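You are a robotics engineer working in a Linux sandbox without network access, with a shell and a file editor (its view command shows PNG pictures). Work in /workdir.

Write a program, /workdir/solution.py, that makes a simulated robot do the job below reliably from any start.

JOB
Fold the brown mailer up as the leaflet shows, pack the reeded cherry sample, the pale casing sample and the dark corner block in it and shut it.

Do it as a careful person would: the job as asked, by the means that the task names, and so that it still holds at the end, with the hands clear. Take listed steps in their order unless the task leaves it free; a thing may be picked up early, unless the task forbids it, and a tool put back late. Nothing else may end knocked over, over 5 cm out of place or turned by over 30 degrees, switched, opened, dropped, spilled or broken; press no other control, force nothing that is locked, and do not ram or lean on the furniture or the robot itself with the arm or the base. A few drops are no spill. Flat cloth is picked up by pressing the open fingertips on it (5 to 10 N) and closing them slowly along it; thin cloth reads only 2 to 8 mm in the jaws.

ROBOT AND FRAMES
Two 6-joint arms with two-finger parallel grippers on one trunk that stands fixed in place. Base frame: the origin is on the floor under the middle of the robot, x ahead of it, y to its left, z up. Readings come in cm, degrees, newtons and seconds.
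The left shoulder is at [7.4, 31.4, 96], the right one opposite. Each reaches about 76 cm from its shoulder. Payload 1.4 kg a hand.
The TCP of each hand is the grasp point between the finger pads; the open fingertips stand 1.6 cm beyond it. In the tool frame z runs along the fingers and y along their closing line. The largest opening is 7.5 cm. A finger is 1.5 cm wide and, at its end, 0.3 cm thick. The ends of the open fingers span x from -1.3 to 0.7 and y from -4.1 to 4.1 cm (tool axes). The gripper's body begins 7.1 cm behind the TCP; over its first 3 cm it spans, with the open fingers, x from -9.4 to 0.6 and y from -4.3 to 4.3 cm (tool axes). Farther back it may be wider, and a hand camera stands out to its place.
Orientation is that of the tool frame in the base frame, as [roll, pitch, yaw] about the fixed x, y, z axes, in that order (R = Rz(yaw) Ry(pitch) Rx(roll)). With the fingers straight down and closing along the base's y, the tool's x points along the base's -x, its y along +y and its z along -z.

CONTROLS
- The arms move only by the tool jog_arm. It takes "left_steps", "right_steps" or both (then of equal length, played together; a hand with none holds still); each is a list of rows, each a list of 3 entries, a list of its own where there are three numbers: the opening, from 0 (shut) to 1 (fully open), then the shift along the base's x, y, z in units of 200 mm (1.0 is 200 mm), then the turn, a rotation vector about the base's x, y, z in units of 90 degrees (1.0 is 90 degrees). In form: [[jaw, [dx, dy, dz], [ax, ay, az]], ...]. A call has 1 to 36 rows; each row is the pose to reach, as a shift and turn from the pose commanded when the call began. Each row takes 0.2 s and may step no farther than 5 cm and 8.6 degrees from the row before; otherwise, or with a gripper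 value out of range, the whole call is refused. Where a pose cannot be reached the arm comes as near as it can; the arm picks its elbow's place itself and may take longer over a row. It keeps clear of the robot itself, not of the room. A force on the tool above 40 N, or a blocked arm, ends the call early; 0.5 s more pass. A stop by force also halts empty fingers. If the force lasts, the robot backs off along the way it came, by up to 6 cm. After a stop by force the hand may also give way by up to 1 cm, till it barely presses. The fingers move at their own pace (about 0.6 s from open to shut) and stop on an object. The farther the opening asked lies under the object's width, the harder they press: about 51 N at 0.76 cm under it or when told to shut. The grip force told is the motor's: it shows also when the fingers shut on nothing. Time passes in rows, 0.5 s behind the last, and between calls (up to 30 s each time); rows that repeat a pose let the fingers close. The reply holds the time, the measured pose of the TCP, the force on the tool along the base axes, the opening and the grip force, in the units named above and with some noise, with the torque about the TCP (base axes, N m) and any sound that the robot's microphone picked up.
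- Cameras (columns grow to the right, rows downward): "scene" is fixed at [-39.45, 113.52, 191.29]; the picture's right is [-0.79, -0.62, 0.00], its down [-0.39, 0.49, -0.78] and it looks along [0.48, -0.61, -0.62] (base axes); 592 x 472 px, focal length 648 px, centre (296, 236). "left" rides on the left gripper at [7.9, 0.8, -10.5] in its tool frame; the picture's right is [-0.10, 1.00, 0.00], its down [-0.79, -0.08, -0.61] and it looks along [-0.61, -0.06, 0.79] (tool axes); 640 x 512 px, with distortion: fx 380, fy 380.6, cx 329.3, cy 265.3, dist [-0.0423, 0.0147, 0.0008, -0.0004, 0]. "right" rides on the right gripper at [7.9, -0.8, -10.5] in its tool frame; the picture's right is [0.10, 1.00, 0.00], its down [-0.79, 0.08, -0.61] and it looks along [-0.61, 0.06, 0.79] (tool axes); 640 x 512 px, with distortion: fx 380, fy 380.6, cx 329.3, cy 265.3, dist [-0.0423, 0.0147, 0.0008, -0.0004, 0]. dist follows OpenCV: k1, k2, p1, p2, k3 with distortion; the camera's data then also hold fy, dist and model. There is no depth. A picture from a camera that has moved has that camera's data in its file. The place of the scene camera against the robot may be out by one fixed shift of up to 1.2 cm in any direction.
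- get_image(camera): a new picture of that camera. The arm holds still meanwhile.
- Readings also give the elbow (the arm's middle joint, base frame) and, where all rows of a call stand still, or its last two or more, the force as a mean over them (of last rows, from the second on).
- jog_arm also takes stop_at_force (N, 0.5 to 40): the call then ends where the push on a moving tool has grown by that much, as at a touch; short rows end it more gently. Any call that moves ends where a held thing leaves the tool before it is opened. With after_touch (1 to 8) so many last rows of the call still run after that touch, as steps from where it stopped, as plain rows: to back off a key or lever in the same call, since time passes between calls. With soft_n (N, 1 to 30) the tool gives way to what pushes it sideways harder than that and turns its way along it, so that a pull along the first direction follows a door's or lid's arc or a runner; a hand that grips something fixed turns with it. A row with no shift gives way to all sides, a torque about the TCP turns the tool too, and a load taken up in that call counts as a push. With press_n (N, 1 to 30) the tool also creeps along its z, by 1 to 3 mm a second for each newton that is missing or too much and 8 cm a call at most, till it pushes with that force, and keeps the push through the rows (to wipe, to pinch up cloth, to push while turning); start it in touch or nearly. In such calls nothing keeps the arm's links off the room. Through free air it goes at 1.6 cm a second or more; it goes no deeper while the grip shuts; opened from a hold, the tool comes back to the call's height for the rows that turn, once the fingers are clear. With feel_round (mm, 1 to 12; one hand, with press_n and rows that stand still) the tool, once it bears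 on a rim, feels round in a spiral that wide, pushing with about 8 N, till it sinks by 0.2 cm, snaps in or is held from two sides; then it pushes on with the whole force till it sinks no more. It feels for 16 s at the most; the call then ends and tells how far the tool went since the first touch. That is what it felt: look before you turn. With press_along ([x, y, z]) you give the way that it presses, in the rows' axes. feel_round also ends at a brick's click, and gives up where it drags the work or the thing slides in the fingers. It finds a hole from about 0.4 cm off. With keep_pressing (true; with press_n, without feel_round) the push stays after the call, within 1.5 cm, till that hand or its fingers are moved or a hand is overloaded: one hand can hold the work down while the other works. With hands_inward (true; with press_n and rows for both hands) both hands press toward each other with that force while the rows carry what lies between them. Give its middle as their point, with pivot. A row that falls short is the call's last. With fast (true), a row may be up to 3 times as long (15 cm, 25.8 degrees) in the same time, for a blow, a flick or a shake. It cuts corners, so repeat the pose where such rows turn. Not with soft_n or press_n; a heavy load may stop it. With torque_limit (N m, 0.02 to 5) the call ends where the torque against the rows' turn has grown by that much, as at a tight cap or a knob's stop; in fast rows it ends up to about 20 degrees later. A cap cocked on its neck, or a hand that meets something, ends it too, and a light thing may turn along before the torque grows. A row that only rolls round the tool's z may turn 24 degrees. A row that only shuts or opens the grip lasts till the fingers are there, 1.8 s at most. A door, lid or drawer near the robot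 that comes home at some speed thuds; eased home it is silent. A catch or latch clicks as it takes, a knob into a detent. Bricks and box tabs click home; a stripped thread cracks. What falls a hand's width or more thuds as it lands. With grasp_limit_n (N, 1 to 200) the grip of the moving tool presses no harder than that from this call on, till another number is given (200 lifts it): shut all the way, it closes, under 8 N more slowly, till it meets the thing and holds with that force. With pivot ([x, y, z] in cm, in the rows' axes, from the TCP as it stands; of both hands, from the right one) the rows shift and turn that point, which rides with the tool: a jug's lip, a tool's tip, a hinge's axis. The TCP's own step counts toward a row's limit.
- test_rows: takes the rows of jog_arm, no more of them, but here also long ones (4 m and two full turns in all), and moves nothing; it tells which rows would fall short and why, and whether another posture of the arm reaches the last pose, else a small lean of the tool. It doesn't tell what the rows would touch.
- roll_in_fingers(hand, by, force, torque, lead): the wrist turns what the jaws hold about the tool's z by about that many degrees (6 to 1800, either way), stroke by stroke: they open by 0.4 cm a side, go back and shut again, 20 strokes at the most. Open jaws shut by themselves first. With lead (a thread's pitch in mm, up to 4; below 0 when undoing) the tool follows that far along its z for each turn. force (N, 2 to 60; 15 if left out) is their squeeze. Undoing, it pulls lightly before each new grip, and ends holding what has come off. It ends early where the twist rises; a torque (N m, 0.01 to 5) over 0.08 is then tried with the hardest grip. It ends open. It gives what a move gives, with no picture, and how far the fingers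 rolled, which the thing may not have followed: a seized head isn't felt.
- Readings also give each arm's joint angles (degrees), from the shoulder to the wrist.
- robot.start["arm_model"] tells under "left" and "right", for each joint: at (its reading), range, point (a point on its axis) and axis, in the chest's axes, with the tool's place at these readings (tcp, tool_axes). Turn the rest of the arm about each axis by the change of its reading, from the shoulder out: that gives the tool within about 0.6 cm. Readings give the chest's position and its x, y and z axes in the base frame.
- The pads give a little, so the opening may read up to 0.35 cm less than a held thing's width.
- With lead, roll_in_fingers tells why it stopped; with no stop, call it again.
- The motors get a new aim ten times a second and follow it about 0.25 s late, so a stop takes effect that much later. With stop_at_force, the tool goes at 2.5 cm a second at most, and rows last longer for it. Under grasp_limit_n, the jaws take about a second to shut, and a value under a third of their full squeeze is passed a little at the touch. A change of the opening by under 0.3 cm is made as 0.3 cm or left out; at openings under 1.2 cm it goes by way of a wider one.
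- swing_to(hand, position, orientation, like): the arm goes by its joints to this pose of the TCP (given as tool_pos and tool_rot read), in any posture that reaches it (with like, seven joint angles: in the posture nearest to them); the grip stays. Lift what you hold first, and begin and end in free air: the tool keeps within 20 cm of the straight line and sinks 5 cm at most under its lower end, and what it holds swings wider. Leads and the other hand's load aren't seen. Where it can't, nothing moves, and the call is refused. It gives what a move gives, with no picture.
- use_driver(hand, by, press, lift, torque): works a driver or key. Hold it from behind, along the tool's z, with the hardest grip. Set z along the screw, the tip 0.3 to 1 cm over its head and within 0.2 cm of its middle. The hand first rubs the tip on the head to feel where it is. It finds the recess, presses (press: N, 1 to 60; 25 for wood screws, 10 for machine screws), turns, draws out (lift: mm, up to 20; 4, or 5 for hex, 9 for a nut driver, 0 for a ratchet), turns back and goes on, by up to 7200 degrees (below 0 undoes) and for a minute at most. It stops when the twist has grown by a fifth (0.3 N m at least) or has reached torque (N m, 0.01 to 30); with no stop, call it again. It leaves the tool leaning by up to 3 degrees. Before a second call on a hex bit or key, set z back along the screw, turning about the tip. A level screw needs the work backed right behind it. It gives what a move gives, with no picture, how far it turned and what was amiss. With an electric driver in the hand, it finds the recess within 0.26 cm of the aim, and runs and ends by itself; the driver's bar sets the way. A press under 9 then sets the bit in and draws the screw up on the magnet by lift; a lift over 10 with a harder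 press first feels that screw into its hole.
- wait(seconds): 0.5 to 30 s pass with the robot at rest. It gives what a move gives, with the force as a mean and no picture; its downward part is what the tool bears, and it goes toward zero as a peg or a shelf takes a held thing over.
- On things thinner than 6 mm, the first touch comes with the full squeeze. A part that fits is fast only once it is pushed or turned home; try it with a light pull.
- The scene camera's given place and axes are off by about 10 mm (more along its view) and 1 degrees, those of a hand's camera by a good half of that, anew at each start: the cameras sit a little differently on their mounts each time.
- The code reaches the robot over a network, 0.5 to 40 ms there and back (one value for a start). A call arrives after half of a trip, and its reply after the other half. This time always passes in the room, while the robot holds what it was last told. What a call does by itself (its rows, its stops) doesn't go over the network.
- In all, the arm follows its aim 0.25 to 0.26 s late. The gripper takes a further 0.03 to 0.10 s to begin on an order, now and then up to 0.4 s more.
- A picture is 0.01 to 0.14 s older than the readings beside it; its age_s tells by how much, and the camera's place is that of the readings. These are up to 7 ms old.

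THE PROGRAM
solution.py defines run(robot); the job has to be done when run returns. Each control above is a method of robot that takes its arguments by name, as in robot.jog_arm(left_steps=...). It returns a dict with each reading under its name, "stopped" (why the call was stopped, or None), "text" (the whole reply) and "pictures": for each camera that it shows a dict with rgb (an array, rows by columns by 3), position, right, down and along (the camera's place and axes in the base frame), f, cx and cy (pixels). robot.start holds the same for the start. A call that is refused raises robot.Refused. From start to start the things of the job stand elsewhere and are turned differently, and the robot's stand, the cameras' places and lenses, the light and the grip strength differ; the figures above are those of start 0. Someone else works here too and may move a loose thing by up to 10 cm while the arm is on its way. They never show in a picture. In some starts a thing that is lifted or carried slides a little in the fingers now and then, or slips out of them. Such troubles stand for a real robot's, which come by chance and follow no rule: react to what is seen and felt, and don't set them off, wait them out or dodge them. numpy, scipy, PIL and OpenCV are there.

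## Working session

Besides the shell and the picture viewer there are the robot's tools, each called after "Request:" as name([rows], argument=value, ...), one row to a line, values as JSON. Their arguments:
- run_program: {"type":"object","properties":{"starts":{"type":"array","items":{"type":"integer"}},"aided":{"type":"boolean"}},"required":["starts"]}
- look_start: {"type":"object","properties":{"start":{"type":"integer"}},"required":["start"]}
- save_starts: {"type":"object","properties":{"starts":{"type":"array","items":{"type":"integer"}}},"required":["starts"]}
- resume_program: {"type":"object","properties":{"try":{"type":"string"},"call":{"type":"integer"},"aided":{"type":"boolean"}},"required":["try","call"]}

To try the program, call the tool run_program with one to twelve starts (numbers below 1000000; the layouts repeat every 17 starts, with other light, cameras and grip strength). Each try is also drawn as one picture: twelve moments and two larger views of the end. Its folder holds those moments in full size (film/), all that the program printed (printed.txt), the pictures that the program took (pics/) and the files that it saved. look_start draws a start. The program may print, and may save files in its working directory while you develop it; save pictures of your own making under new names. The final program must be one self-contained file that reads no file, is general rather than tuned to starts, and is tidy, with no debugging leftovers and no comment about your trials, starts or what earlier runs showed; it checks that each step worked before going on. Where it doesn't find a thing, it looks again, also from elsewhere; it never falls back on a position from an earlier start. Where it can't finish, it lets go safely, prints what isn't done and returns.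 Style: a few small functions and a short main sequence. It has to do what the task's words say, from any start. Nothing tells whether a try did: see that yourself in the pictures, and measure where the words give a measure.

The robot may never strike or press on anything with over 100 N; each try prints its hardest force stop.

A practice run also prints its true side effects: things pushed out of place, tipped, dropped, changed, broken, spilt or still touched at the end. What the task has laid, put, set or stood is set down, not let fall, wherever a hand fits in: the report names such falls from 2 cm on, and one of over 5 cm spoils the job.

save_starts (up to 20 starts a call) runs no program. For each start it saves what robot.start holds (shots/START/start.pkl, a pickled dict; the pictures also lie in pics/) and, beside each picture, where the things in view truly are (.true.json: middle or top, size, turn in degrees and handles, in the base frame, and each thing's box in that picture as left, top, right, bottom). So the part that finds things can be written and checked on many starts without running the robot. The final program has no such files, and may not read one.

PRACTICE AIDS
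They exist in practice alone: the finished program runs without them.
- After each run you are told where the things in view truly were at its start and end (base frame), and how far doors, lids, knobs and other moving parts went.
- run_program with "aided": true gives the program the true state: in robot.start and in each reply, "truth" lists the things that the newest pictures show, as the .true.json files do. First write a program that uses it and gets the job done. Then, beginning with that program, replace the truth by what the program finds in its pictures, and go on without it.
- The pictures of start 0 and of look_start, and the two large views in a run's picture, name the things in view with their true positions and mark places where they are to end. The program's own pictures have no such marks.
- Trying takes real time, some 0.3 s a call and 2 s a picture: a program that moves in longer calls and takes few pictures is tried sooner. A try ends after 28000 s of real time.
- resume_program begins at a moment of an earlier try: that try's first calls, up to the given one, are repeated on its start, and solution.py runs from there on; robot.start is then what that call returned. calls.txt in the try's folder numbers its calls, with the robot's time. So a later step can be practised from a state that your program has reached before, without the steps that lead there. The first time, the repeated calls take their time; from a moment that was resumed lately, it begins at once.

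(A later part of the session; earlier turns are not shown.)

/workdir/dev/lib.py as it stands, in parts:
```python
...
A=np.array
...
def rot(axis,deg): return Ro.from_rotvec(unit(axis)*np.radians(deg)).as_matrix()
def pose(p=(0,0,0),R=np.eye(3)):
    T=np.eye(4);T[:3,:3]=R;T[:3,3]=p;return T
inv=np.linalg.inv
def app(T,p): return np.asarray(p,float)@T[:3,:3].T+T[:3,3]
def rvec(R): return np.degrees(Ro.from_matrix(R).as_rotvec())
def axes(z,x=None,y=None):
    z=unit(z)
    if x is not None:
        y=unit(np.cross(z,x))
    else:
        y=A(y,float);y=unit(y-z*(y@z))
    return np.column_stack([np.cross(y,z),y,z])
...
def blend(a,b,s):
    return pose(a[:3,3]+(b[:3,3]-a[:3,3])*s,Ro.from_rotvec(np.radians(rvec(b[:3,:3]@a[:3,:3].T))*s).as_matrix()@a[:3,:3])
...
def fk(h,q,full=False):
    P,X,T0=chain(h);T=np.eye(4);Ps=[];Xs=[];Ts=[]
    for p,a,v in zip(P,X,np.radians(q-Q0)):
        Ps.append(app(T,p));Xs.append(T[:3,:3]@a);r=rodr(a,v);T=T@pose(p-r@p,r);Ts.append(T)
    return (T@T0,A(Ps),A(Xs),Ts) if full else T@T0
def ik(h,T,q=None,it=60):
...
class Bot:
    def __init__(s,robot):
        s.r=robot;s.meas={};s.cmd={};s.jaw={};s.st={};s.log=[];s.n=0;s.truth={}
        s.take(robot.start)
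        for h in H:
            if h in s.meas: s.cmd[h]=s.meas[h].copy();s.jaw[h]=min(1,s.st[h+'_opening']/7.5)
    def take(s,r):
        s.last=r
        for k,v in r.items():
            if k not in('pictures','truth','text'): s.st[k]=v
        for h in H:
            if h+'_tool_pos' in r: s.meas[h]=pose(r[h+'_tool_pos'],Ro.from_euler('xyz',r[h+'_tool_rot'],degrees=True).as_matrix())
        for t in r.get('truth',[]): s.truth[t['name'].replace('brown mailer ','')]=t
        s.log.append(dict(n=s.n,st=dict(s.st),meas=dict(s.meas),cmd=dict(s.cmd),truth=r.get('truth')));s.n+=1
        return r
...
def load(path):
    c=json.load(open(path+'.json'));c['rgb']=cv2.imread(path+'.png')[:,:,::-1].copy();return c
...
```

```bash
cd /workdir; cat > tmp/kp.py <<'E'
import sys; sys.path.insert(0,'/workdir/dev')
from lib import *
for run,hi in (('005_start16',99),('006_start16',31),('006_start13',20)):
  L=pickle.load(open(f'runs/{run}/log.pkl','rb'))
  for h in H:
    E=[];Tq=[]
    for l in L[1:hi]:
        if h+'_mean force' not in l['st']: continue
        q=np.delete(A(l['st'][h+'_joint angles']),2);qm=ik(h,l['meas'][h],q)[0];qc=ik(h,l['cmd'][h],q)[0]
        T,P,X,_=fk(h,qm,True);J=np.vstack([np.cross(X,T[:3,3]-P).T/100,X.T])
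        Tq.append(J.T@np.r_[l['st'][h+'_force'],l['st'][h+'_moment']]);E.append(np.radians(qm-qc))
    E=A(E);Tq=A(Tq);print(run,h,'kp',A([np.polyfit(E[:,j],Tq[:,j],1)[0] for j in range(6)]),'corr',A([np.corrcoef(E[:,j],Tq[:,j])[0,1] for j in range(6)]))
E
python3 tmp/kp.py
```

```text
005_start16 left kp [-113.37   94.67   76.08   12.69   19.71  -22.63] corr [-0.48  0.97  0.92  0.67  0.42 -0.37]
005_start16 right kp [66.09 65.13 50.59 10.44 24.53  9.66] corr [0.98 0.98 0.75 0.85 0.88 0.88]
006_start16 left kp [ 30.57 -14.27  60.04 -41.11  -1.1   -4.99] corr [ 0.24 -0.53  0.52 -0.44 -0.05 -0.2 ]
006_start16 right kp [ 14.15 -57.44 103.13  73.77   3.94   6.92] corr [ 0.08 -0.27  0.71  0.34  0.03  0.16]
006_start13 left kp [ 1.38  1.77 -0.51 -0.04  0.25  0.13] corr [ 0.22  0.68 -0.17 -0.02  0.26  0.62]
006_start13 right kp [ -2.66 -44.66 109.85 183.35  80.12  -8.81] corr [-0.02 -0.32  0.72  0.65  0.62 -0.28]
```

```bash
cd /workdir; cat > dev/ctl.py <<'E'
from lib import *
import time
TIP=pose([0,0,1.6]);W=A([.22,.8,.5,.45,.42,.42]);KP=A([80,80,80,10,10,10.])
class Arm:
    def __init__(s,h,cal):
        s.h=h;s.cal=cal;s.bias=np.zeros(6);s.way=np.zeros(6);s.q=None
    def tip(s,q=None): return pose(s.cal[12:])@fk(s.h,(s.q if q is None else q)+s.cal[:6])@TIP
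    def solve(s,T,q=None):
        q,e=ik(s.h,pose(-s.cal[12:])@T@inv(TIP),None if q is None else q+s.cal[:6]);return q-s.cal[:6],e
    def give(s,q,F):
        T,P,X,_=fk(s.h,q,True);return np.degrees(np.cross(X,(T@TIP)[:3,3]-P)@F/100/KP)
class Ctl:
    def __init__(s,robot,start):
        cal=pickle.load(open('/workdir/dev/cal.pkl','rb'));s.r=robot;s.truth={};s.st={};s.n=0;s.log=[];s.F=np.eye(4)
        s.arm={h:Arm(h,cal.get((start,h),np.zeros(15))) for h in H};s.take(robot.start);s.n=0
        if any(a.q is None for a in s.arm.values()): s.take(robot.wait(seconds=.5))
        for h,a in s.arm.items(): a.sent=a.meas;a.goal=a.q.copy();a.jaw=min(1,s.st[h+'_opening']/7.5);a.push=np.zeros(3)
    def take(s,r):
        s.n+=1
        for k,v in r.items():
            if k not in('pictures','truth','text'): s.st[k]=v
        for h,a in s.arm.items():
            if h+'_tool_pos' in r:
                a.meas=pose(r[h+'_tool_pos'],Ro.from_euler('xyz',r[h+'_tool_rot'],degrees=True).as_matrix())
                a.q=ik(h,a.meas,np.delete(A(r[h+'_joint angles']),2))[0]
        for t in r.get('truth',[]): s.truth[t['name'].replace('brown mailer ','')]=t
        s.log.append(dict(n=s.n,q={h:a.q for h,a in s.arm.items()},truth=r.get('truth'),st=dict(s.st)))
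        return r
    def save(s): pickle.dump(s.log,open('log.pkl','wb'))
    def look(s,c): return s.take(s.r.get_image(camera=c))['pictures'][c]
    def wait(s,t): s.take(s.r.wait(seconds=t))
    def send(s,rows,**kw):
        n=max(map(len,rows.values()));rows={h:r+[r[-1]]*(n-len(r)) for h,r in rows.items()}
        out={h:[] for h in rows};prev={h:s.arm[h].sent for h in rows}
        for i in range(n):
            m=max(int(np.ceil(max(1e-3,np.linalg.norm(r[i][0][:3,3]-prev[h][:3,3])/4.8,np.linalg.norm(rvec(r[i][0][:3,:3]@prev[h][:3,:3].T))/8.3))) for h,r in rows.items())
            for h,r in rows.items(): out[h]+=[(blend(prev[h],r[i][0],(k+1)/m),r[i][1]) for k in range(m)];prev[h]=r[i][0]
        for i in range(0,len(out[h]),36):
            a={}
            for h,p in out.items():
                c=s.arm[h].sent;p=p[i:i+36];s.arm[h].sent=p[-1][0]
                a[h+'_steps']=[[float(j),((T[:3,3]-c[:3,3])/20).tolist(),(rvec(T[:3,:3]@c[:3,:3].T)/90).tolist()] for T,j in p]
            r=s.take(s.r.jog_arm(**a,**kw));bad=r['stopped'] or [(k,r[k]) for k in r if 'out of reach' in k or 'short' in k]
            if bad:
                print('STOP',s.n,bad)
                for h in rows: a=s.arm[h];a.sent=a.meas;a.goal=a.q.copy();a.bias*=0;a.way*=0
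                return False
        return True
    def row(s,a,q,d):
        a.way=np.where(np.abs(d)>.04,np.sign(d),a.way)
        return fk(a.h,q+a.bias+a.way*W+a.give(q,a.push)),a.jaw
    def move(s,paths,step=2.5,turn=7,tol=None,jaw={},push={},tries=4,free=False,**kw):
        rows={}
        for h,Ts in paths.items():
            a=s.arm[h];a.jaw=jaw.get(h,a.jaw);a.push=s.F[:3,:3]@A(push.get(h,[0,0,0]),float);rows[h]=[];T0=a.tip(a.goal);qp=a.q
            if free: a.bias*=0
            for T in Ts:
                T=s.F@T;n=int(max(1,np.ceil(np.linalg.norm(T[:3,3]-T0[:3,3])/step),np.ceil(np.linalg.norm(rvec(T[:3,:3]@T0[:3,:3].T))/turn)))
                for k in range(n):
                    q,e=a.solve(blend(T0,T,(k+1)/n),a.goal)
                    if e>.1: print('UNREACH',h,q,e);s.save();raise SystemExit
                    rows[h].append(s.row(a,q,q-qp));a.goal=qp=q
                T0=T
        ok=s.send(rows,**kw)
        if tol and ok: s.settle(list(paths),tol,tries)
        return ok
    def err(s,h): a=s.arm[h];return s.F[:3,:3].T@(a.tip()[:3,3]-a.tip(a.goal)[:3,3])
    def settle(s,hs,tol,tries=4,verbose=False):
        for i in range(tries):
            if verbose: print('  ',[s.err(h) for h in hs],[s.arm[h].goal-s.arm[h].q for h in hs])
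            rows={}
            for h in hs:
                a=s.arm[h];e=a.goal-a.q
                if np.linalg.norm(s.err(h))>tol:
                    e=np.where(np.abs(e)>.06,e,0);same=np.sign(e)==a.way
                    a.bias=np.clip(a.bias+e*np.where(same,1,.8),-8,8);rows[h]=[s.row(a,a.goal,e)]
            if not rows: return
            s.send(rows)
    def go(s,h,*Ts,jaw=None,push=(0,0,0),**kw): return s.move({h:Ts},jaw={} if jaw is None else {h:jaw},push={h:push},**kw)
    def at(s,h): return inv(s.F)@s.arm[h].tip()
    def aim(s,h): return inv(s.F)@s.arm[h].tip(s.arm[h].goal)
    def box(s):
        t=s.truth['brown mailer'];return pose([*t['centre'][:2],74],rot([0,0,1],t['yaw']))
    def angles(s): return ' '.join(f"{''.join(w[0] for w in k.split())}={t['now']:.0f}" for k,t in sorted(s.truth.items()) if 'now' in t and abs(t['now'])>.5)
    def show(s,h,tag=''):
        t=s.truth.get('brown mailer');bx=(app(inv(s.F),t['centre']),t['yaw'],t['tilt']) if t else ()
        print(f'#{s.n}',tag,h[0],s.at(h)[:3,3],'e',s.err(h),'F',np.round(s.F[:3,:3].T@s.st[h+'_force']),'o',s.st[h+'_opening'],s.angles(),*bx)
E
cat > solution.py <<'E'
import sys; sys.path.insert(0,'/workdir/dev')
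from ctl import *
def run(robot):
    b=Ctl(robot,16);b.F=b.box()
    RL=axes([.3,.1,-1],x=[-.7,-.7,0])
    RR=axes([-.2,.45,-1],x=[1,0,0])
    b.move({'left':[pose([-5,1,6],RL)],'right':[pose([4,-13.5,6],RR)]},jaw={'left':0,'right':0})
    b.settle(H,.05,5,True)
    for z in (1,.6,.3,0,-.3):
        b.move({'left':[pose([-5,1,z+.3],RL)],'right':[pose([4,-13.5,z],RR)]},step=1.5,tol=.08 if z>.5 else None);b.show('left');b.show('right')
    b.go('left',pose([-5,1,.3],RL),push=[0,0,-10]);b.show('left')
    b.go('right',pose([4,-13.5,.4],RR),tol=.08);b.show('right')
    b.go('right',pose([4,-12.6,.4],RR),tol=.08);b.show('right')
    b.go('right',pose([4,-12.6,.1],RR),tol=.06);b.show('right');b.look('right')
    for y in (-12.2,-11.8,-11.4,-11):
        b.go('right',pose([4,y,.1],RR),step=.5);b.show('right')
    b.look('right')
    for a in (3,6,10,20,30,45):
        r=5.4;b.go('right',pose([4,-5.65-r*np.cos(np.radians(a)),.1+r*np.sin(np.radians(a))],RR),step=.5);b.show('right',a)
    b.look('right');b.look('scene')
    b.save()
E
```

```text
(no output)
```

Request:
run_program(starts=[16], aided=true)

```text
start 16: the program ran to its end; ended at 39 s after 49 calls; force stops 0; side effects: sample box is still touched; picture: runs/007_start16/film.png
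truly, at the start (base frame, cm): brown mailer middle [41.6, -4.5, 74.1], turned -86.0 degrees; reeded cherry sample middle [33.2, 26.8, 74.9], turned 104.0 degrees; brown mailer inside top [42.0, -4.5, 74.3], turned -86.0 degrees; pale casing sample middle [57.8, 17.8, 74.9], turned -105.0 degrees; dark corner block middle [48.6, -40.5, 74.9], turned -137.0 degrees; brown mailer right front ear middle [33.8, -17.1, 74.1], turned to -0.0 degrees (shut 90.0, open 0.0); brown mailer right outer wall middle [42.5, -17.5, 74.1], turned to -0.0 degrees (shut 90.0, open 0.0); brown mailer right wall top middle [42.8, -20.9, 74.1], turned to 0.0 degrees (shut 90.0, open 0.0); brown mailer right inner wall middle [43.1, -24.4, 74.1], turned to 0.0 degrees (shut 90.0, open 0.0); brown mailer front wall middle [32.8, -5.2, 74.1], turned to 0.0 degrees (shut 90.0, open 0.0); brown mailer right back ear middle [51.1, -15.8, 74.1], turned to 0.0 degrees (shut 90.0, open 0.0); brown mailer left front ear middle [32.0, 6.8, 74.1], turned to -0.0 degrees (shut 90.0, open 0.0); brown mailer left inner wall middle [40.1, 15.4, 74.1], turned to 0.0 degrees (shut 90.0, open 0.0); brown mailer left wall top middle [40.3, 11.9, 74.1], turned to 0.0 degrees (shut 90.0, open 0.0); brown mailer left outer wall middle [40.6, 8.5, 74.1], turned to -0.0 degrees (shut 90.0, open 0.0); brown mailer back wall middle [50.4, -3.8, 74.1], turned to -0.0 degrees (shut 90.0, open 0.0)
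truly, at the end (base frame, cm): brown mailer middle [41.7, -4.3, 74.1], turned -84.0 degrees; reeded cherry sample middle [33.2, 26.8, 74.9], turned 104.0 degrees; brown mailer inside top [42.1, -4.3, 74.3], turned -84.0 degrees; pale casing sample middle [57.8, 17.8, 74.9], turned -105.0 degrees; dark corner block middle [48.6, -40.5, 74.9], turned -137.0 degrees; brown mailer front wall middle [33.0, -5.2, 74.2], turned to 0.0 degrees (shut 90.0, open 0.0); brown mailer left outer wall middle [40.4, 8.6, 74.2], turned to 0.0 degrees (shut 90.0, open 0.0); brown mailer right front ear middle [34.2, -17.1, 74.2], turned to 0.0 degrees (shut 90.0, open 0.0); brown mailer back wall middle [50.5, -3.5, 74.1], turned to 0.0 degrees (shut 90.0, open 0.0); brown mailer left back ear middle [49.2, 8.4, 74.2], turned to 0.0 degrees (shut 90.0, open 0.0); brown mailer left wall top middle [40.1, 12.1, 74.2], turned to -0.0 degrees (shut 90.0, open 0.0); brown mailer left front ear middle [31.9, 6.8, 74.2], turned to 0.0 degrees (shut 90.0, open 0.0); brown mailer right outer wall middle [42.9, -17.3, 74.2], turned to 0.0 degrees (shut 90.0, open 0.0); brown mailer left inner wall middle [39.8, 15.5, 74.2], turned to -0.0 degrees (shut 90.0, open 0.0); brown mailer right wall top middle [43.3, -20.7, 74.2], turned to 0.0 degrees (shut 90.0, open 0.0); brown mailer lid middle [59.1, -2.7, 74.2], turned to -0.0 degrees (shut 90.0, open 0.0)
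truly, parts that move: brown mailer right front ear turns from 90 (shut) to 0 (open) degrees: -0 at the start, -0 to -0 on the way, 0 at the end; brown mailer right outer wall turns from 90 (shut) to 0 (open) degrees: -0 at the start, -0 to -0 on the way, 0 at the end; brown mailer right wall top turns from 90 (shut) to 0 (open) degrees: 0 at the start, 0 to 0 on the way, 0 at the end; brown mailer right inner wall turns from 90 (shut) to 0 (open) degrees: 0 at the start, 0 to 0 on the way, 0 at the end; brown mailer front wall turns from 90 (shut) to 0 (open) degrees: 0 at the start, 0 to 0 on the way, 0 at the end; brown mailer right back ear turns from 90 (shut) to 0 (open) degrees: 0 at the start, 0 to 0 on the way, 0 at the end; brown mailer left front ear turns from 90 (shut) to 0 (open) degrees: -0 at the start, -0 to -0 on the way, 0 at the end; brown mailer left inner wall turns from 90 (shut) to 0 (open) degrees: 0 at the start, 0 to 0 on the way, -0 at the end
5, 0.11])] [array([ 0.02,  0.01, -0.13,  0.31, -0.04,  0.16]), array([ 0.07,  0.49, -0.42,  0.47,  0.03,  0.28])]
#11  l [-4.85  1.07  1.4 ] e [0.15 0.07 0.1 ] F [ 3.  4. -2.] o 0.0  [0.  0.  0.1] -86.0 0
#11  r [  4.19 -13.62   0.92] e [ 0.19 -0.12 -0.08] F [ 0. -0.  2.] o 0.0  [0.  0.  0.1] -86.0 0
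#16  l [-4.97  0.67  0.73] e [ 0.03 -0.33 -0.17] F [0. 1. 1.] o 0.0  [0.  0.  0.1] -86.0 0
#16  r [  3.86 -13.43   0.56] e [-0.15  0.07 -0.05] F [-1. -1.  0.] o 0.0  [0.  0.  0.1] -86.0 0
#17  l [-4.97  1.13  0.79] e [0.03 0.13 0.19] F [-1. -2.  2.] o 0.0  [0.  0.  0.1] -86.0 0
#17  r [  4.09 -13.71   0.18] e [ 0.08 -0.21 -0.12] F [ 1. -0.  4.] o 0.0  [0.  0.  0.1] -86.0 0
#18  l [-4.8   1.26  0.69] e [0.2  0.26 0.39] F [-0. -1.  1.] o 0.0  [0.  0.  0.1] -86.0 0
#18  r [  4.13 -13.67   0.15] e [ 0.12 -0.17  0.14] F [ 1. -3.  8.] o 0.0  [0.  0.  0.1] -86.0 0
#19  l [-4.83  1.16  0.23] e [0.17 0.16 0.23] F [-3. -3.  1.] o 0.0  [0.  0.  0.1] -86.0 0
#19  r [  4.17 -13.65   0.09] e [ 0.17 -0.15  0.39] F [ 2. -5. 15.] o 0.0  [0.  0.  0.1] -86.0 0
#20  l [-4.99  0.98  0.09] e [ 0.01 -0.02 -0.21] F [3. 1. 4.] o 0.0  [-0.01 -0.1   0.1 ] -86.0 0
#25  r [  4.34 -13.64   0.21] e [ 0.34 -0.14 -0.19] F [ 1. -2.  2.] o 0.0  [-0.01 -0.1   0.1 ] -86.0 0
#30  r [  3.93 -12.6    0.47] e [-0.07 -0.    0.07] F [-2.  2. -2.] o 0.0  [-0.01 -0.1   0.1 ] -86.0 0
#35  r [  4.   -12.55   0.12] e [0.   0.06 0.02] F [ 2. -2.  5.] o 0.0  [-0.11 -0.09  0.1 ] -86.0 0
#37  r [  4.05 -12.51   0.12] e [ 0.05 -0.31  0.02] F [ 1. -6.  6.] o 0.0  [-0.11 -0.09  0.1 ] -86.0 0
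#38  r [  4.08 -12.44   0.12] e [ 0.08 -0.64  0.02] F [ 0. -8.  8.] o 0.0  [-0.11 -0.09  0.1 ] -86.0 0
#39  r [  4.14 -12.41   0.1 ] e [ 0.14 -1.01 -0.  ] F [  1. -10.  14.] o 0.0  [-0.11 -0.09  0.1 ] -86.0 0
#40  r [  4.2  -12.37   0.08] e [ 0.19 -1.37 -0.02] F [  1. -13.  18.] o 0.0  [-0.11 -0.09  0.1 ] -86.0 0
#42 3 r [  4.41 -11.95   0.13] e [ 0.41 -0.9  -0.25] F [ 2. -5.  6.] o 0.0  [-0.1   0.01  0.1 ] -85.0 0
#43 6 r [  4.44 -11.82   0.29] e [ 0.44 -0.8  -0.37] F [-4. -0. -4.] o 0.0  [-0.09  0.11  0.1 ] -85.0 0
#44 10 r [  4.15 -11.23   0.98] e [ 0.15 -0.26 -0.06] F [ 1. -1. -2.] o 0.0  [-0.19  0.11  0.1 ] -84.0 0
#45 20 r [  4.03 -10.78   1.91] e [ 0.03 -0.05 -0.04] F [-2.  2. -4.] o 0.0  [-0.19  0.11  0.1 ] -84.0 0
#46 30 r [  4.17 -10.34   2.69] e [ 0.17 -0.01 -0.11] F [-1. -1. -2.] o 0.0  [-0.19  0.11  0.1 ] -84.0 0
#47 45 r [ 4.16 -9.53  3.9 ] e [ 0.16 -0.06 -0.02] F [-1. -0. -2.] o 0.0  [-0.19  0.11  0.1 ] -84.0 0
```

```bash
cd /workdir; head -5 runs/007_start16/printed.txt | sed 's/array//g'; python3 dev/mont.py 7 2 1 36-42
```

```text
   [([-0.15,  0.05, -0.07]), ([ 0.12,  0.05, -0.18])] [([ 0.26, -0.03, -0.13,  0.04,  0.23,  0.11]), ([ 0.36, -0.5 ,  0.22, -0.14,  0.19, -0.08])]
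   [([ 0.03, -0.07, -0.06]), ([-0.1 , -0.05,  0.04])] [([-0.27, -0.04, -0.05,  0.03, -0.49, -0.21]), ([-0.28,  0.18, -0.21,  0.28, -0.08,  0.3 ])]
   [([0.04, 0.08, 0.01]), ([ 0.14, -0.15, -0.09])] [([ 0.09, -0.02,  0.03,  0.14,  0.22,  0.32]), ([ 0.04,  0.02, -0.08, -0.34,  0.15, -0.3 ])]
   [([ 0.  , -0.16, -0.06]), ([-0.07,  0.14,  0.04])] [([-0.17, -0.13,  0.12, -0.33, -0.14, -0.3 ]), ([-0.  , -0.26,  0.33, -0.05, -0.25, -0.07])]
   [([ 0.01,  0.07, -0.04]), ([0.  , 0.05, 0.11])] [([ 0.02,  0.01, -0.13,  0.31, -0.04,  0.16]), ([ 0.07,  0.49, -0.42,  0.47,  0.03,  0.28])]
1
```

View /workdir/tmp/m.png

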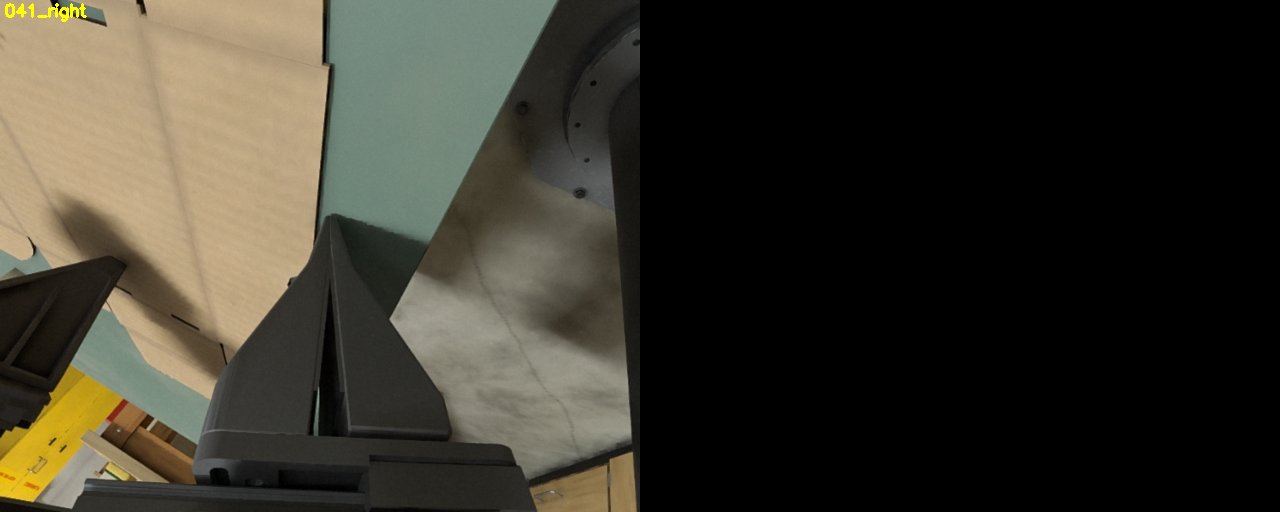

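```bash
cd /workdir; python3 - <<'E'
s=open('dev/ctl.py').read()
s=s.replace("a.bias=np.clip(a.bias+e*np.where(same,1,.8),-8,8);rows[h]=[s.row(a,a.goal,e)]","d=e*np.where(same,.7,.35);rows[h]=[]\n                    for k in range(2): a.bias=np.clip(a.bias+d/2,-8,8);rows[h].append(s.row(a,a.goal,e))")
s=s.replace("np.abs(e)>.06","np.abs(e)>A([.04,.04,.06,.1,.12,.3])")
open('dev/ctl.py','w').write(s)
E
cat > solution.py <<'E'
import sys; sys.path.insert(0,'/workdir/dev')
from ctl import *
def run(robot):
    b=Ctl(robot,16);b.F=b.box()
    RL=axes([.5,-.2,-1],x=[-.7,-.7,0])
    b.move({'left':[pose([2.5,3,6],RL)],'right':[pose([4,-15,8],axes([0,.2,-1],x=[1,0,0]))]},jaw={'left':0,'right':0})
    b.go('left',pose([2.5,3,.8],RL),tol=.1);b.go('left',pose([2.5,3,.3],RL),push=[0,0,-15]);b.show('left')
    for name,R,jaw in (('closed',axes([0,.15,-1],x=[1,0,0]),0),('open',axes([0,.15,-1],x=[1,0,0]),.3),('edge',axes([0,.1,-1],x=[0,-1,0]),0)):
        b.F=b.box();off=pose([0,np.sign(R[1,1])*jaw*3.75,0])
        y0=-12.3 if name=='closed' else -12.0 if name=='open' else -12.6
        P=lambda y,z:pose([2.5,y,z],R)@off
        b.go('right',P(y0-.3,3),P(y0-.3,.7),jaw=jaw,free=True);b.settle(['right'],.06,4,True)
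        b.go('right',P(y0-.3,.15),step=.3);b.show('right',name)
        for d in (.2,.6,1):
            b.go('right',P(y0+d,.15),step=.3);b.show('right')
        for z in (.4,.7,1.2,2):
            b.go('right',P(y0+1+z*.2,z),step=.2);b.show('right')
        b.look('right')
        if b.truth['front wall']['now']>3: break
        b.go('right',P(y0,3))
    b.save()
E
```

```text
(no output)
```

Request:
run_program(starts=[16], aided=true)

```text
start 16: the program ran to its end; ended at 55 s after 52 calls; force stops 0; side effects: sample box is still touched; picture: runs/008_start16/film.png
truly, at the start (base frame, cm): brown mailer middle [41.6, -4.5, 74.1], turned -86.0 degrees; reeded cherry sample middle [33.2, 26.8, 74.9], turned 104.0 degrees; brown mailer inside top [42.0, -4.5, 74.3], turned -86.0 degrees; pale casing sample middle [57.8, 17.8, 74.9], turned -105.0 degrees; dark corner block middle [48.6, -40.5, 74.9], turned -137.0 degrees; brown mailer right front ear middle [33.8, -17.1, 74.1], turned to -0.0 degrees (shut 90.0, open 0.0); brown mailer right outer wall middle [42.5, -17.5, 74.1], turned to -0.0 degrees (shut 90.0, open 0.0); brown mailer right wall top middle [42.8, -20.9, 74.1], turned to 0.0 degrees (shut 90.0, open 0.0); brown mailer right inner wall middle [43.1, -24.4, 74.1], turned to 0.0 degrees (shut 90.0, open 0.0); brown mailer front wall middle [32.8, -5.2, 74.1], turned to 0.0 degrees (shut 90.0, open 0.0); brown mailer right back ear middle [51.1, -15.8, 74.1], turned to 0.0 degrees (shut 90.0, open 0.0); brown mailer left front ear middle [32.0, 6.8, 74.1], turned to -0.0 degrees (shut 90.0, open 0.0); brown mailer left inner wall middle [40.1, 15.4, 74.1], turned to 0.0 degrees (shut 90.0, open 0.0); brown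 mailer left wall top middle [40.3, 11.9, 74.1], turned to 0.0 degrees (shut 90.0, open 0.0); brown mailer left outer wall middle [40.6, 8.5, 74.1], turned to -0.0 degrees (shut 90.0, open 0.0); brown mailer back wall middle [50.4, -3.8, 74.1], turned to -0.0 degrees (shut 90.0, open 0.0)
truly, at the end (base frame, cm): brown mailer middle [41.5, -4.5, 74.1], turned -86.0 degrees; reeded cherry sample middle [33.2, 26.8, 74.9], turned 104.0 degrees; brown mailer inside top [41.9, -4.5, 74.3], turned -86.0 degrees; pale casing sample middle [57.8, 17.8, 74.9], turned -105.0 degrees; dark corner block middle [48.6, -40.5, 74.9], turned -137.0 degrees; brown mailer back wall middle [50.3, -3.8, 74.1], turned to 0.0 degrees (shut 90.0, open 0.0); brown mailer front wall middle [32.8, -5.2, 74.2], turned to 1.0 degrees (shut 90.0, open 0.0); brown mailer right front ear middle [33.8, -17.1, 74.2], turned to 0.0 degrees (shut 90.0, open 0.0); brown mailer right outer wall middle [42.5, -17.5, 74.1], turned to 0.0 degrees (shut 90.0, open 0.0); brown mailer right back ear middle [51.1, -15.8, 74.2], turned to 0.0 degrees (shut 90.0, open 0.0); brown mailer left outer wall middle [40.6, 8.5, 74.1], turned to 0.0 degrees (shut 90.0, open 0.0); brown mailer left back ear middle [49.3, 8.1, 74.2], turned to 0.0 degrees (shut 90.0, open 0.0); brown mailer lid middle [58.9, -3.2, 74.2], turned to -0.0 degrees (shut 90.0, open 0.0); brown mailer right wall top middle [42.8, -20.9, 74.2], turned to -0.0 degrees (shut 90.0, open 0.0); brown mailer left front ear middle [32.0, 6.8, 74.2], turned to -0.0 degrees (shut 90.0, open 0.0); brown mailer right lid wing middle [59.8, -14.2, 74.1], turned to 0.0 degrees (shut 90.0, open 0.0)
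truly, parts that move: brown mailer right front ear turns from 90 (shut) to 0 (open) degrees: -0 at the start, -0 to -0 on the way, 0 at the end; brown mailer right outer wall turns from 90 (shut) to 0 (open) degrees: -0 at the start, -0 to -0 on the way, 0 at the end; brown mailer right wall top turns from 90 (shut) to 0 (open) degrees: 0 at the start, 0 to 0 on the way, -0 at the end; brown mailer right inner wall turns from 90 (shut) to 0 (open) degrees: 0 at the start, 0 to 0 on the way, 0 at the end; brown mailer front wall turns from 90 (shut) to 0 (open) degrees: 0 at the start, 0 to 2.3 on the way, 1 at the end; brown mailer right back ear turns from 90 (shut) to 0 (open) degrees: 0 at the start, 0 to 0 on the way, 0 at the end; brown mailer left front ear turns from 90 (shut) to 0 (open) degrees: -0 at the start, -0 to -0 on the way, -0 at the end; brown mailer left inner wall turns from 90 (shut) to 0 (open) degrees: 0 at the start, 0 to 0 on the way, 0 at the end
.  0. -4.] o 0.0  [0.  0.  0.1] -86.0 0
   [array([ 0.18, -0.14, -0.09])] [array([ 0.11, -0.05, -0.2 , -0.17,  0.24,  0.45])]
   [array([-0.26,  0.25,  0.13])] [array([-0.07,  0.11,  0.2 ,  0.37, -0.21, -0.12])]
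   [array([ 0.14, -0.16, -0.05])] [array([ 0.08,  0.01, -0.15, -0.16,  0.14, -0.38])]
   [array([-0.05,  0.02, -0.08])] [array([-0.08, -0.3 ,  0.23, -0.06, -0.08,  0.09])]
#28 open r [  2.4  -11.31   0.15] e [-0.1  -0.12 -0.17] F [ 0. -1.  2.] o 2.21  [0.  0.  0.1] -86.0 0
#29  r [  2.5  -10.84   0.26] e [-0.   -0.15 -0.06] F [ 1. -2.  1.] o 2.21  [0.  0.  0.1] -86.0 0
#30  r [  2.62 -10.79   0.2 ] e [ 0.12 -0.51 -0.12] F [ 1. -3.  0.] o 2.21  [0.  0.  0.1] -86.0 0
#31  r [  2.68 -10.75   0.14] e [ 0.18 -0.86 -0.17] F [ 2. -4.  2.] o 2.21  [0.  0.  0.1] -86.0 0
#32  r [  2.69 -10.7    0.38] e [ 0.19 -0.89 -0.19] F [-0. -3. -3.] o 2.21 fw=1 [0.  0.  0.1] -86.0 0
#33  r [  2.7  -10.69   0.57] e [ 0.2  -0.95 -0.3 ] F [-1. -2. -3.] o 2.21 fw=2 [0.  0.  0.1] -86.0 0
#34  r [ 2.57 -9.9   1.39] e [ 0.07 -0.25  0.02] F [ 1. -2. -1.] o 2.21 fw=1 [0.  0.  0.1] -86.0 0
#35  r [ 2.46 -9.51  2.23] e [-0.04 -0.02  0.06] F [-1. -0. -2.] o 2.21 fw=1 [0.  0.  0.1] -86.0 0
STOP 37 [('right hand out of reach, approached as far as the arm can', 'row 1 (row 1: the arm would meet the other arm; short by 1.4 cm and 1.0 degrees)')]
   [array([ 0.11, -0.07,  0.44])] [array([ 0.21,  0.62,  0.33, -1.38,  0.16, -0.25])]
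   [array([ 0.25, -0.36, -0.13])] [array([-0.12, -0.24, -0.09, -0.65, -0.16, -0.33])]
   [array([-0.02,  0.18,  0.09])] [array([ 0.19,  0.19, -0.01,  0.2 ,  0.03,  0.02])]
   [array([-0.11, -0.04,  0.05])] [array([-0.15,  0.03,  0.11, -0.12,  0.07, -0.06])]
#43 edge r [  2.6  -13.04   0.06] e [ 0.1  -0.14 -0.09] F [ 1. -1.  1.] o 0.0 fw=1 [0.  0.  0.1] -86.0 0
#44  r [  2.61 -12.67   0.07] e [ 0.11 -0.27 -0.08] F [ 2. -3.  1.] o 0.0 fw=1 [0.  0.  0.1] -86.0 0
#45  r [  2.87 -12.64   0.14] e [ 0.37 -0.64 -0.01] F [ 2. -6.  1.] o 0.0 fw=1 [0.  0.  0.1] -86.0 0
#46  r [  3.11 -12.62   0.03] e [ 0.61 -1.02 -0.12] F [ 3. -6.  1.] o 0.0 fw=1 [0.  0.  0.1] -86.0 0
#47  r [  3.14 -12.54   0.31] e [ 0.64 -1.02 -0.09] F [-1.  0. -3.] o 0.0 fw=1 [0.  0.  0.1] -86.0 0
#48  r [  2.3  -11.29   0.88] e [-0.2   0.17  0.18] F [-2.  2. -3.] o 0.0 fw=1 [0.  0.  0.1] -86.0 0
#49  r [  2.47 -11.36   1.26] e [-0.03  0.    0.06] F [-1. -0. -3.] o 0.0 fw=1 [0.  0.  0.1] -86.0 0
#50  r [  2.29 -11.02   2.12] e [-0.21  0.18  0.12] F [-2.  1. -2.] o 0.0 fw=1 [-0.01 -0.1   0.1 ] -86.0 0
```

```bash
cd /workdir; python3 - <<'E'
s=open('dev/ctl.py').read()
s=s.replace("d=e*np.where(same,.7,.35)","d=e*np.where(same,.6,.1)").replace("W=A([.22,.8,.5,.45,.42,.42])","W=A([.2,.75,.45,.35,.35,.35])")
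open('dev/ctl.py','w').write(s)
E
cat > solution.py <<'E'
import sys; sys.path.insert(0,'/workdir/dev')
from ctl import *
def run(robot):
    b=Ctl(robot,16);b.F=b.box()
    RL=axes([.5,-.2,-1],x=[-.7,-.7,0])
    b.move({'left':[pose([2.5,4,6],RL)],'right':[pose([4,-15,8],axes([0,.2,-1],x=[1,0,0]))]},jaw={'left':0,'right':0})
    b.go('left',pose([2.5,4,.8],RL),tol=.1);b.go('left',pose([2.5,4,.3],RL),push=[0,0,-22]);b.show('left')
    for name,R,jaw,f in (('open',axes([0,.2,-1],x=[1,0,0]),.5,7),('open',axes([0,.4,-1],x=[1,0,0]),.5,7),('open',axes([0,.2,-1],x=[1,0,0]),.5,11)):
        b.F=b.box();off=pose([0,np.sign(R[1,1])*jaw*3.75,0]);y0=-12
        P=lambda y,z:pose([2.5,y,z],R)@off
        b.go('right',P(y0-.3,3),P(y0-.3,.7),jaw=jaw,free=True);b.settle(['right'],.06,4,True)
        b.go('right',P(y0-.3,.15),step=.3)
        b.go('right',P(y0,.15),push=[0,f,0]);b.show('right')
        for a in (4,8,15,25):
            b.go('right',P(-5.65-6.3*np.cos(np.radians(a)),.15+6.3*np.sin(np.radians(a))),step=.3,push=[0,f,0]);b.show('right',a)
        b.look('right')
        if b.truth['front wall']['now']>6: break
        b.go('right',P(y0,3))
    b.save()
E
```

```text
(no output)
```

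Request:
run_program(starts=[16], aided=true)

```text
start 16: the program ran to its end; ended at 30 s after 35 calls; force stops 0; side effects: sample box is still touched; sample box front is still touched; picture: runs/009_start16/film.png
truly, at the start (base frame, cm): brown mailer middle [41.6, -4.5, 74.1], turned -86.0 degrees; reeded cherry sample middle [33.2, 26.8, 74.9], turned 104.0 degrees; brown mailer inside top [42.0, -4.5, 74.3], turned -86.0 degrees; pale casing sample middle [57.8, 17.8, 74.9], turned -105.0 degrees; dark corner block middle [48.6, -40.5, 74.9], turned -137.0 degrees; brown mailer right front ear middle [33.8, -17.1, 74.1], turned to -0.0 degrees (shut 90.0, open 0.0); brown mailer right outer wall middle [42.5, -17.5, 74.1], turned to -0.0 degrees (shut 90.0, open 0.0); brown mailer right wall top middle [42.8, -20.9, 74.1], turned to 0.0 degrees (shut 90.0, open 0.0); brown mailer right inner wall middle [43.1, -24.4, 74.1], turned to 0.0 degrees (shut 90.0, open 0.0); brown mailer front wall middle [32.8, -5.2, 74.1], turned to 0.0 degrees (shut 90.0, open 0.0); brown mailer right back ear middle [51.1, -15.8, 74.1], turned to 0.0 degrees (shut 90.0, open 0.0); brown mailer left front ear middle [32.0, 6.8, 74.1], turned to -0.0 degrees (shut 90.0, open 0.0); brown mailer left inner wall middle [40.1, 15.4, 74.1], turned to 0.0 degrees (shut 90.0, open 0.0); brown mailer left wall top middle [40.3, 11.9, 74.1], turned to 0.0 degrees (shut 90.0, open 0.0); brown mailer left outer wall middle [40.6, 8.5, 74.1], turned to -0.0 degrees (shut 90.0, open 0.0); brown mailer back wall middle [50.4, -3.8, 74.1], turned to -0.0 degrees (shut 90.0, open 0.0)
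truly, at the end (base frame, cm): brown mailer middle [41.6, -4.5, 74.1], turned -86.0 degrees; reeded cherry sample middle [33.2, 26.8, 74.9], turned 104.0 degrees; brown mailer inside top [42.0, -4.5, 74.3], turned -86.0 degrees; pale casing sample middle [57.8, 17.8, 74.9], turned -105.0 degrees; dark corner block middle [48.6, -40.5, 74.9], turned -137.0 degrees; brown mailer front wall middle [32.8, -5.2, 74.1], turned to -0.0 degrees (shut 90.0, open 0.0); brown mailer back wall middle [50.4, -3.8, 74.1], turned to 0.0 degrees (shut 90.0, open 0.0); brown mailer right front ear middle [33.8, -17.1, 74.1], turned to 0.0 degrees (shut 90.0, open 0.0); brown mailer right back ear middle [51.1, -15.8, 74.2], turned to 0.0 degrees (shut 90.0, open 0.0); brown mailer right outer wall middle [42.6, -17.5, 74.1], turned to 0.0 degrees (shut 90.0, open 0.0); brown mailer lid middle [59.0, -3.2, 74.2], turned to -0.0 degrees (shut 90.0, open 0.0); brown mailer left back ear middle [49.3, 8.1, 74.1], turned to 0.0 degrees (shut 90.0, open 0.0); brown mailer left outer wall middle [40.6, 8.5, 74.1], turned to 0.0 degrees (shut 90.0, open 0.0); brown mailer left front ear middle [32.0, 6.8, 74.2], turned to 0.0 degrees (shut 90.0, open 0.0); brown mailer right wall top middle [42.8, -20.9, 74.2], turned to -0.0 degrees (shut 90.0, open 0.0); brown mailer right lid wing middle [59.8, -14.2, 74.1], turned to 0.0 degrees (shut 90.0, open 0.0)
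truly, parts that move: brown mailer right front ear turns from 90 (shut) to 0 (open) degrees: -0 at the start, -0 to -0 on the way, 0 at the end; brown mailer right outer wall turns from 90 (shut) to 0 (open) degrees: -0 at the start, -0 to -0 on the way, 0 at the end; brown mailer right wall top turns from 90 (shut) to 0 (open) degrees: 0 at the start, 0 to 0 on the way, -0 at the end; brown mailer right inner wall turns from 90 (shut) to 0 (open) degrees: 0 at the start, 0 to 0 on the way, 0 at the end; brown mailer front wall turns from 90 (shut) to 0 (open) degrees: 0 at the start, 0 to 0 on the way, -0 at the end; brown mailer right back ear turns from 90 (shut) to 0 (open) degrees: 0 at the start, 0 to 0 on the way, 0 at the end; brown mailer left front ear turns from 90 (shut) to 0 (open) degrees: -0 at the start, -0 to -0 on the way, 0 at the end; brown mailer left inner wall turns from 90 (shut) to 0 (open) degrees: 0 at the start, 0 to 0 on the way, 0 at the end
.4 cm and 5.0 degrees)')]
#22 8 r [ 2.73 -9.86  1.03] e [0. 0. 0.] F [-0. -8.  1.] o 3.84  [0.  0.  0.1] -86.0 0
STOP 23 [('right hand out of reach, approached as far as the arm can', 'row 1 (row 1: the arm would meet the other arm; short by 2.2 cm and 5.0 degrees)')]
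#23 15 r [ 2.73 -9.86  1.03] e [0. 0. 0.] F [ 0. -8.  1.] o 3.84  [0.  0.  0.1] -86.0 0
STOP 24 [('right hand out of reach, approached as far as the arm can', 'row 1 (row 1: the arm would meet the other arm; short by 2.4 cm and 5.0 degrees)')]
#24 25 r [ 2.73 -9.86  1.03] e [0. 0. 0.] F [ 0. -7. -0.] o 3.84  [0.  0.  0.1] -86.0 0
STOP 26 [('right hand out of reach, approached as far as the arm can', 'row 1 (row 1: the arm would meet the other arm; short by 2.0 cm and 1.0 degrees)')]
STOP 27 [('right hand out of reach, approached as far as the arm can', 'row 1 (row 1: the arm would meet the other arm; short by 1.8 cm and 5.0 degrees)')]
   [array([0., 0., 0.])] [array([0., 0., 0., 0., 0., 0.])]
STOP 28 [('right hand out of reach, approached as far as the arm can', 'row 1 (row 1: the arm would meet the other arm; short by 0.5 cm and 4.0 degrees)')]
STOP 29 [('right hand out of reach, approached as far as the arm can', 'row 1 (row 1: the arm would meet the other arm; short by 3.2 cm and 4.0 degrees)')]
#29  r [ 2.73 -9.85  1.02] e [0. 0. 0.] F [ 0. -7.  0.] o 3.84  [0.  0.  0.1] -86.0 0
STOP 30 [('right hand out of reach, approached as far as the arm can', 'row 1 (row 1: the arm would meet the other arm; short by 3.4 cm and 4.0 degrees)')]
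#30 4 r [ 2.73 -9.85  1.02] e [0. 0. 0.] F [ 1. -7.  1.] o 3.84  [0.  0.  0.1] -86.0 0
STOP 31 [('right hand out of reach, approached as far as the arm can', 'row 1 (row 1: the arm would meet the other arm; short by 3.5 cm and 4.0 degrees)')]
#31 8 r [ 2.74 -9.85  1.02] e [0. 0. 0.] F [ 1. -8.  1.] o 3.84  [0.  0.  0.1] -86.0 0
STOP 32 [('right hand out of reach, approached as far as the arm can', 'row 1 (row 1: the arm would meet the other arm; short by 3.7 cm and 6.0 degrees)')]
#32 15 r [ 2.74 -9.85  1.02] e [0. 0. 0.] F [ 0. -7.  1.] o 3.84  [0.  0.  0.1] -86.0 0
STOP 33 [('right hand out of reach, approached as far as the arm can', 'row 1 (row 1: the arm would meet the other arm; short by 3.7 cm and 7.0 degrees)')]
#33 25 r [ 2.74 -9.85  1.02] e [0. 0. 0.] F [ 1. -7.  1.] o 3.84  [0.  0.  0.1] -86.0 0
STOP 35 [('right hand out of reach, approached as far as the arm can', 'row 1 (row 1: the arm would meet the other arm; short by 1.7 cm and 5.0 degrees)')]
```

```bash
cd /workdir; cut -c1-200 runs/009_start16/printed.txt | head -16; python3 dev/mont.py 9 2 1 f11 all
```

```text
#5  l [ 2.03  3.58 -0.53] e [-0.47 -0.42 -0.83] F [-2. -3. 21.] o 0.0  [0.  0.  0.1] -86.0 0
STOP 6 [('right hand out of reach, approached as far as the arm can', 'row 1 (row 1: the arm would meet the other arm; short by 0.5 cm and 0.0 degrees)')]
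   [array([0., 0., 0.])] [array([0., 0., 0., 0., 0., 0.])]
STOP 7 [('right hand out of reach, approached as far as the arm can', 'row 1 (row 1: the arm would meet the other arm; short by 0.5 cm and 0.0 degrees)')]
STOP 8 [('right hand out of reach, approached as far as the arm can', 'row 1 (row 1: the arm would meet the other arm; short by 2.8 cm and 5.0 degrees)')]
#8  r [  3.58 -13.92   6.62] e [0. 0. 0.] F [ 2. -2. -0.] o 3.81  [0.  0.  0.1] -86.0 0
STOP 9 [('right hand out of reach, approached as far as the arm can', 'row 1 (row 1: the arm would meet the other arm; short by 2.3 cm and 5.0 degrees)')]
#9 4 r [  3.57 -13.91   6.62] e [0. 0. 0.] F [ 2. -2.  1.] o 3.81  [0.  0.  0.1] -86.0 0
STOP 10 [('right hand out of reach, approached as far as the arm can', 'row 1 (row 1: the arm would meet the other arm; short by 2.2 cm and 5.0 degrees)')]
#10 8 r [  3.56 -13.91   6.62] e [0. 0. 0.] F [ 1. -1.  1.] o 3.81  [0.  0.  0.1] -86.0 0
STOP 11 [('right hand out of reach, approached as far as the arm can', 'row 1 (row 1: the arm would meet the other arm; short by 2.2 cm and 5.0 degrees)')]
#11 15 r [  3.56 -13.91   6.62] e [0. 0. 0.] F [ 1. -2.  0.] o 3.81  [0.  0.  0.1] -86.0 0
STOP 12 [('right hand out of reach, approached as far as the arm can', 'row 1 (row 1: the arm would meet the other arm; short by 2.3 cm and 5.0 degrees)')]
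#12 25 r [  3.56 -13.9    6.62] e [0. 0. 0.] F [ 2. -2.  0.] o 3.81  [0.  0.  0.1] -86.0 0
STOP 14 [('right hand out of reach, approached as far as the arm can', 'row 1 (row 1: the arm would meet the other arm; short by 2.0 cm and 0.0 degrees)')]
   [array([-0.06,  0.14, -0.16])] [array([ 0.33, -0.51,  0.49, -0.12,  0.45,  0.44])]
4
```

View /workdir/tmp/m.png

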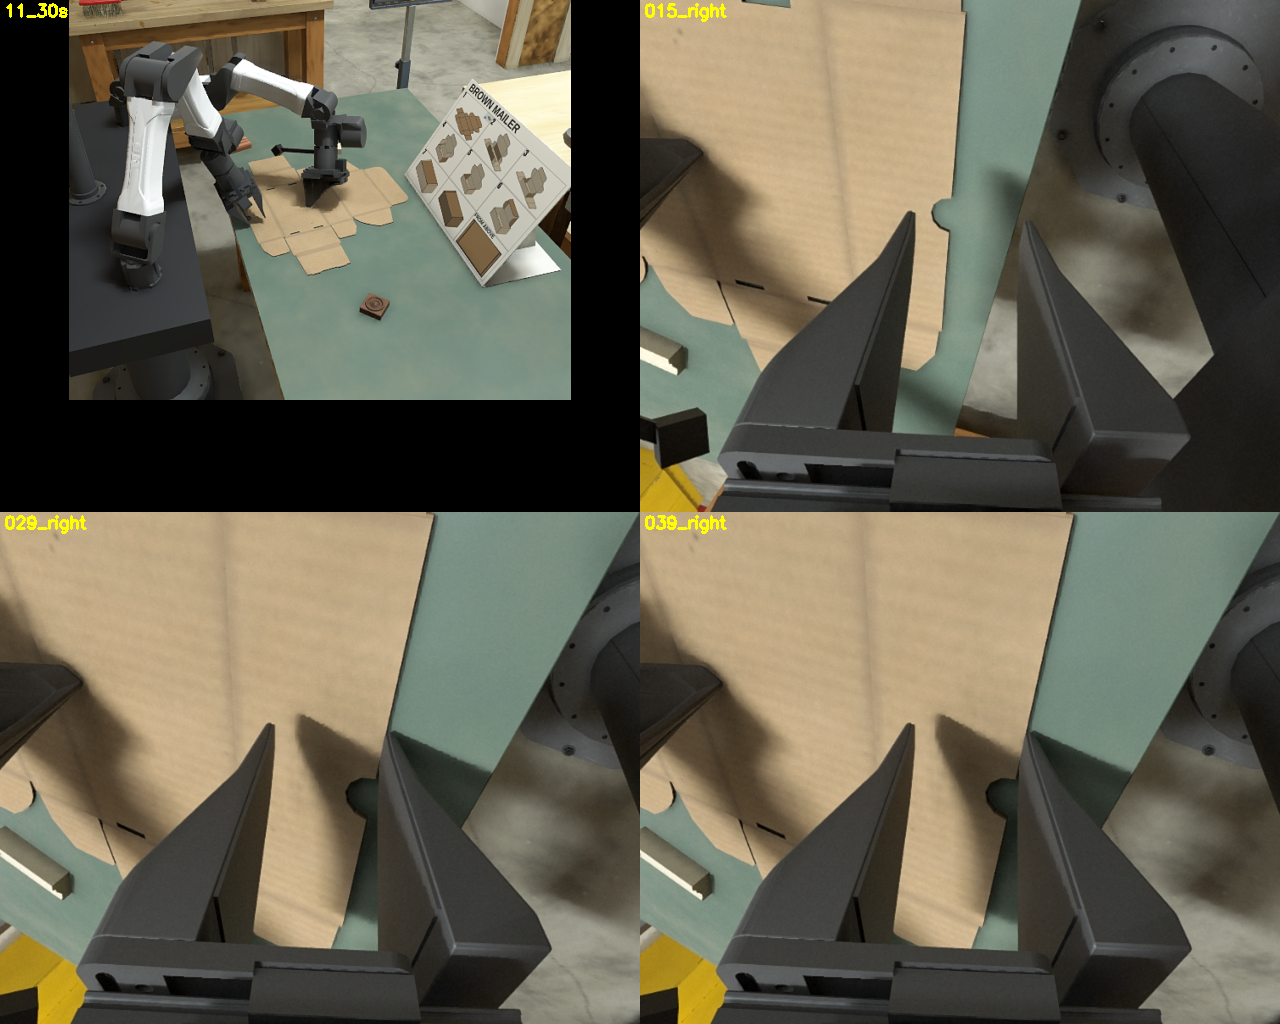

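```bash
cd /workdir; cat > solution.py <<'E'
import sys; sys.path.insert(0,'/workdir/dev')
from ctl import *
def run(robot):
    b=Ctl(robot,16);b.F=b.box()
    RL=axes([.5,-.2,-1],x=[-1,.3,0])
    b.move({'left':[pose([2.5,4,6],RL)],'right':[pose([4,-15,8],axes([0,.2,-1],x=[1,0,0]))]},jaw={'left':0,'right':0})
    b.go('left',pose([2.5,4,.8],RL),tol=.1);b.go('left',pose([2.5,4,.3],RL),push=[0,0,-18]);b.show('left')
    for name,R,jaw,f in (('open',axes([0,.2,-1],x=[1,0,0]),.4,6),('open',axes([0,.4,-1],x=[1,0,0]),.4,6),('open',axes([0,.2,-1],x=[1,0,0]),.4,10)):
        b.F=b.box();off=pose([0,np.sign(R[1,1])*jaw*3.75,0]);y0=-12
        P=lambda y,z:pose([2.5,y,z],R)@off
        b.go('right',P(y0-.3,3),P(y0-.3,.7),jaw=jaw,free=True);b.settle(['right'],.06,4,True)
        b.go('right',P(y0-.3,.15),step=.3)
        b.go('right',P(y0,.15),push=[0,f,0]);b.show('right')
        for a in (4,8,15,25):
            b.go('right',P(-5.65-6.3*np.cos(np.radians(a)),.15+6.3*np.sin(np.radians(a))),step=.3,push=[0,f,0]);b.show('right',a)
        b.look('right')
        if b.truth['front wall']['now']>6: break
        b.go('right',P(y0,3))
    b.save()
E
```

```text
(no output)
```

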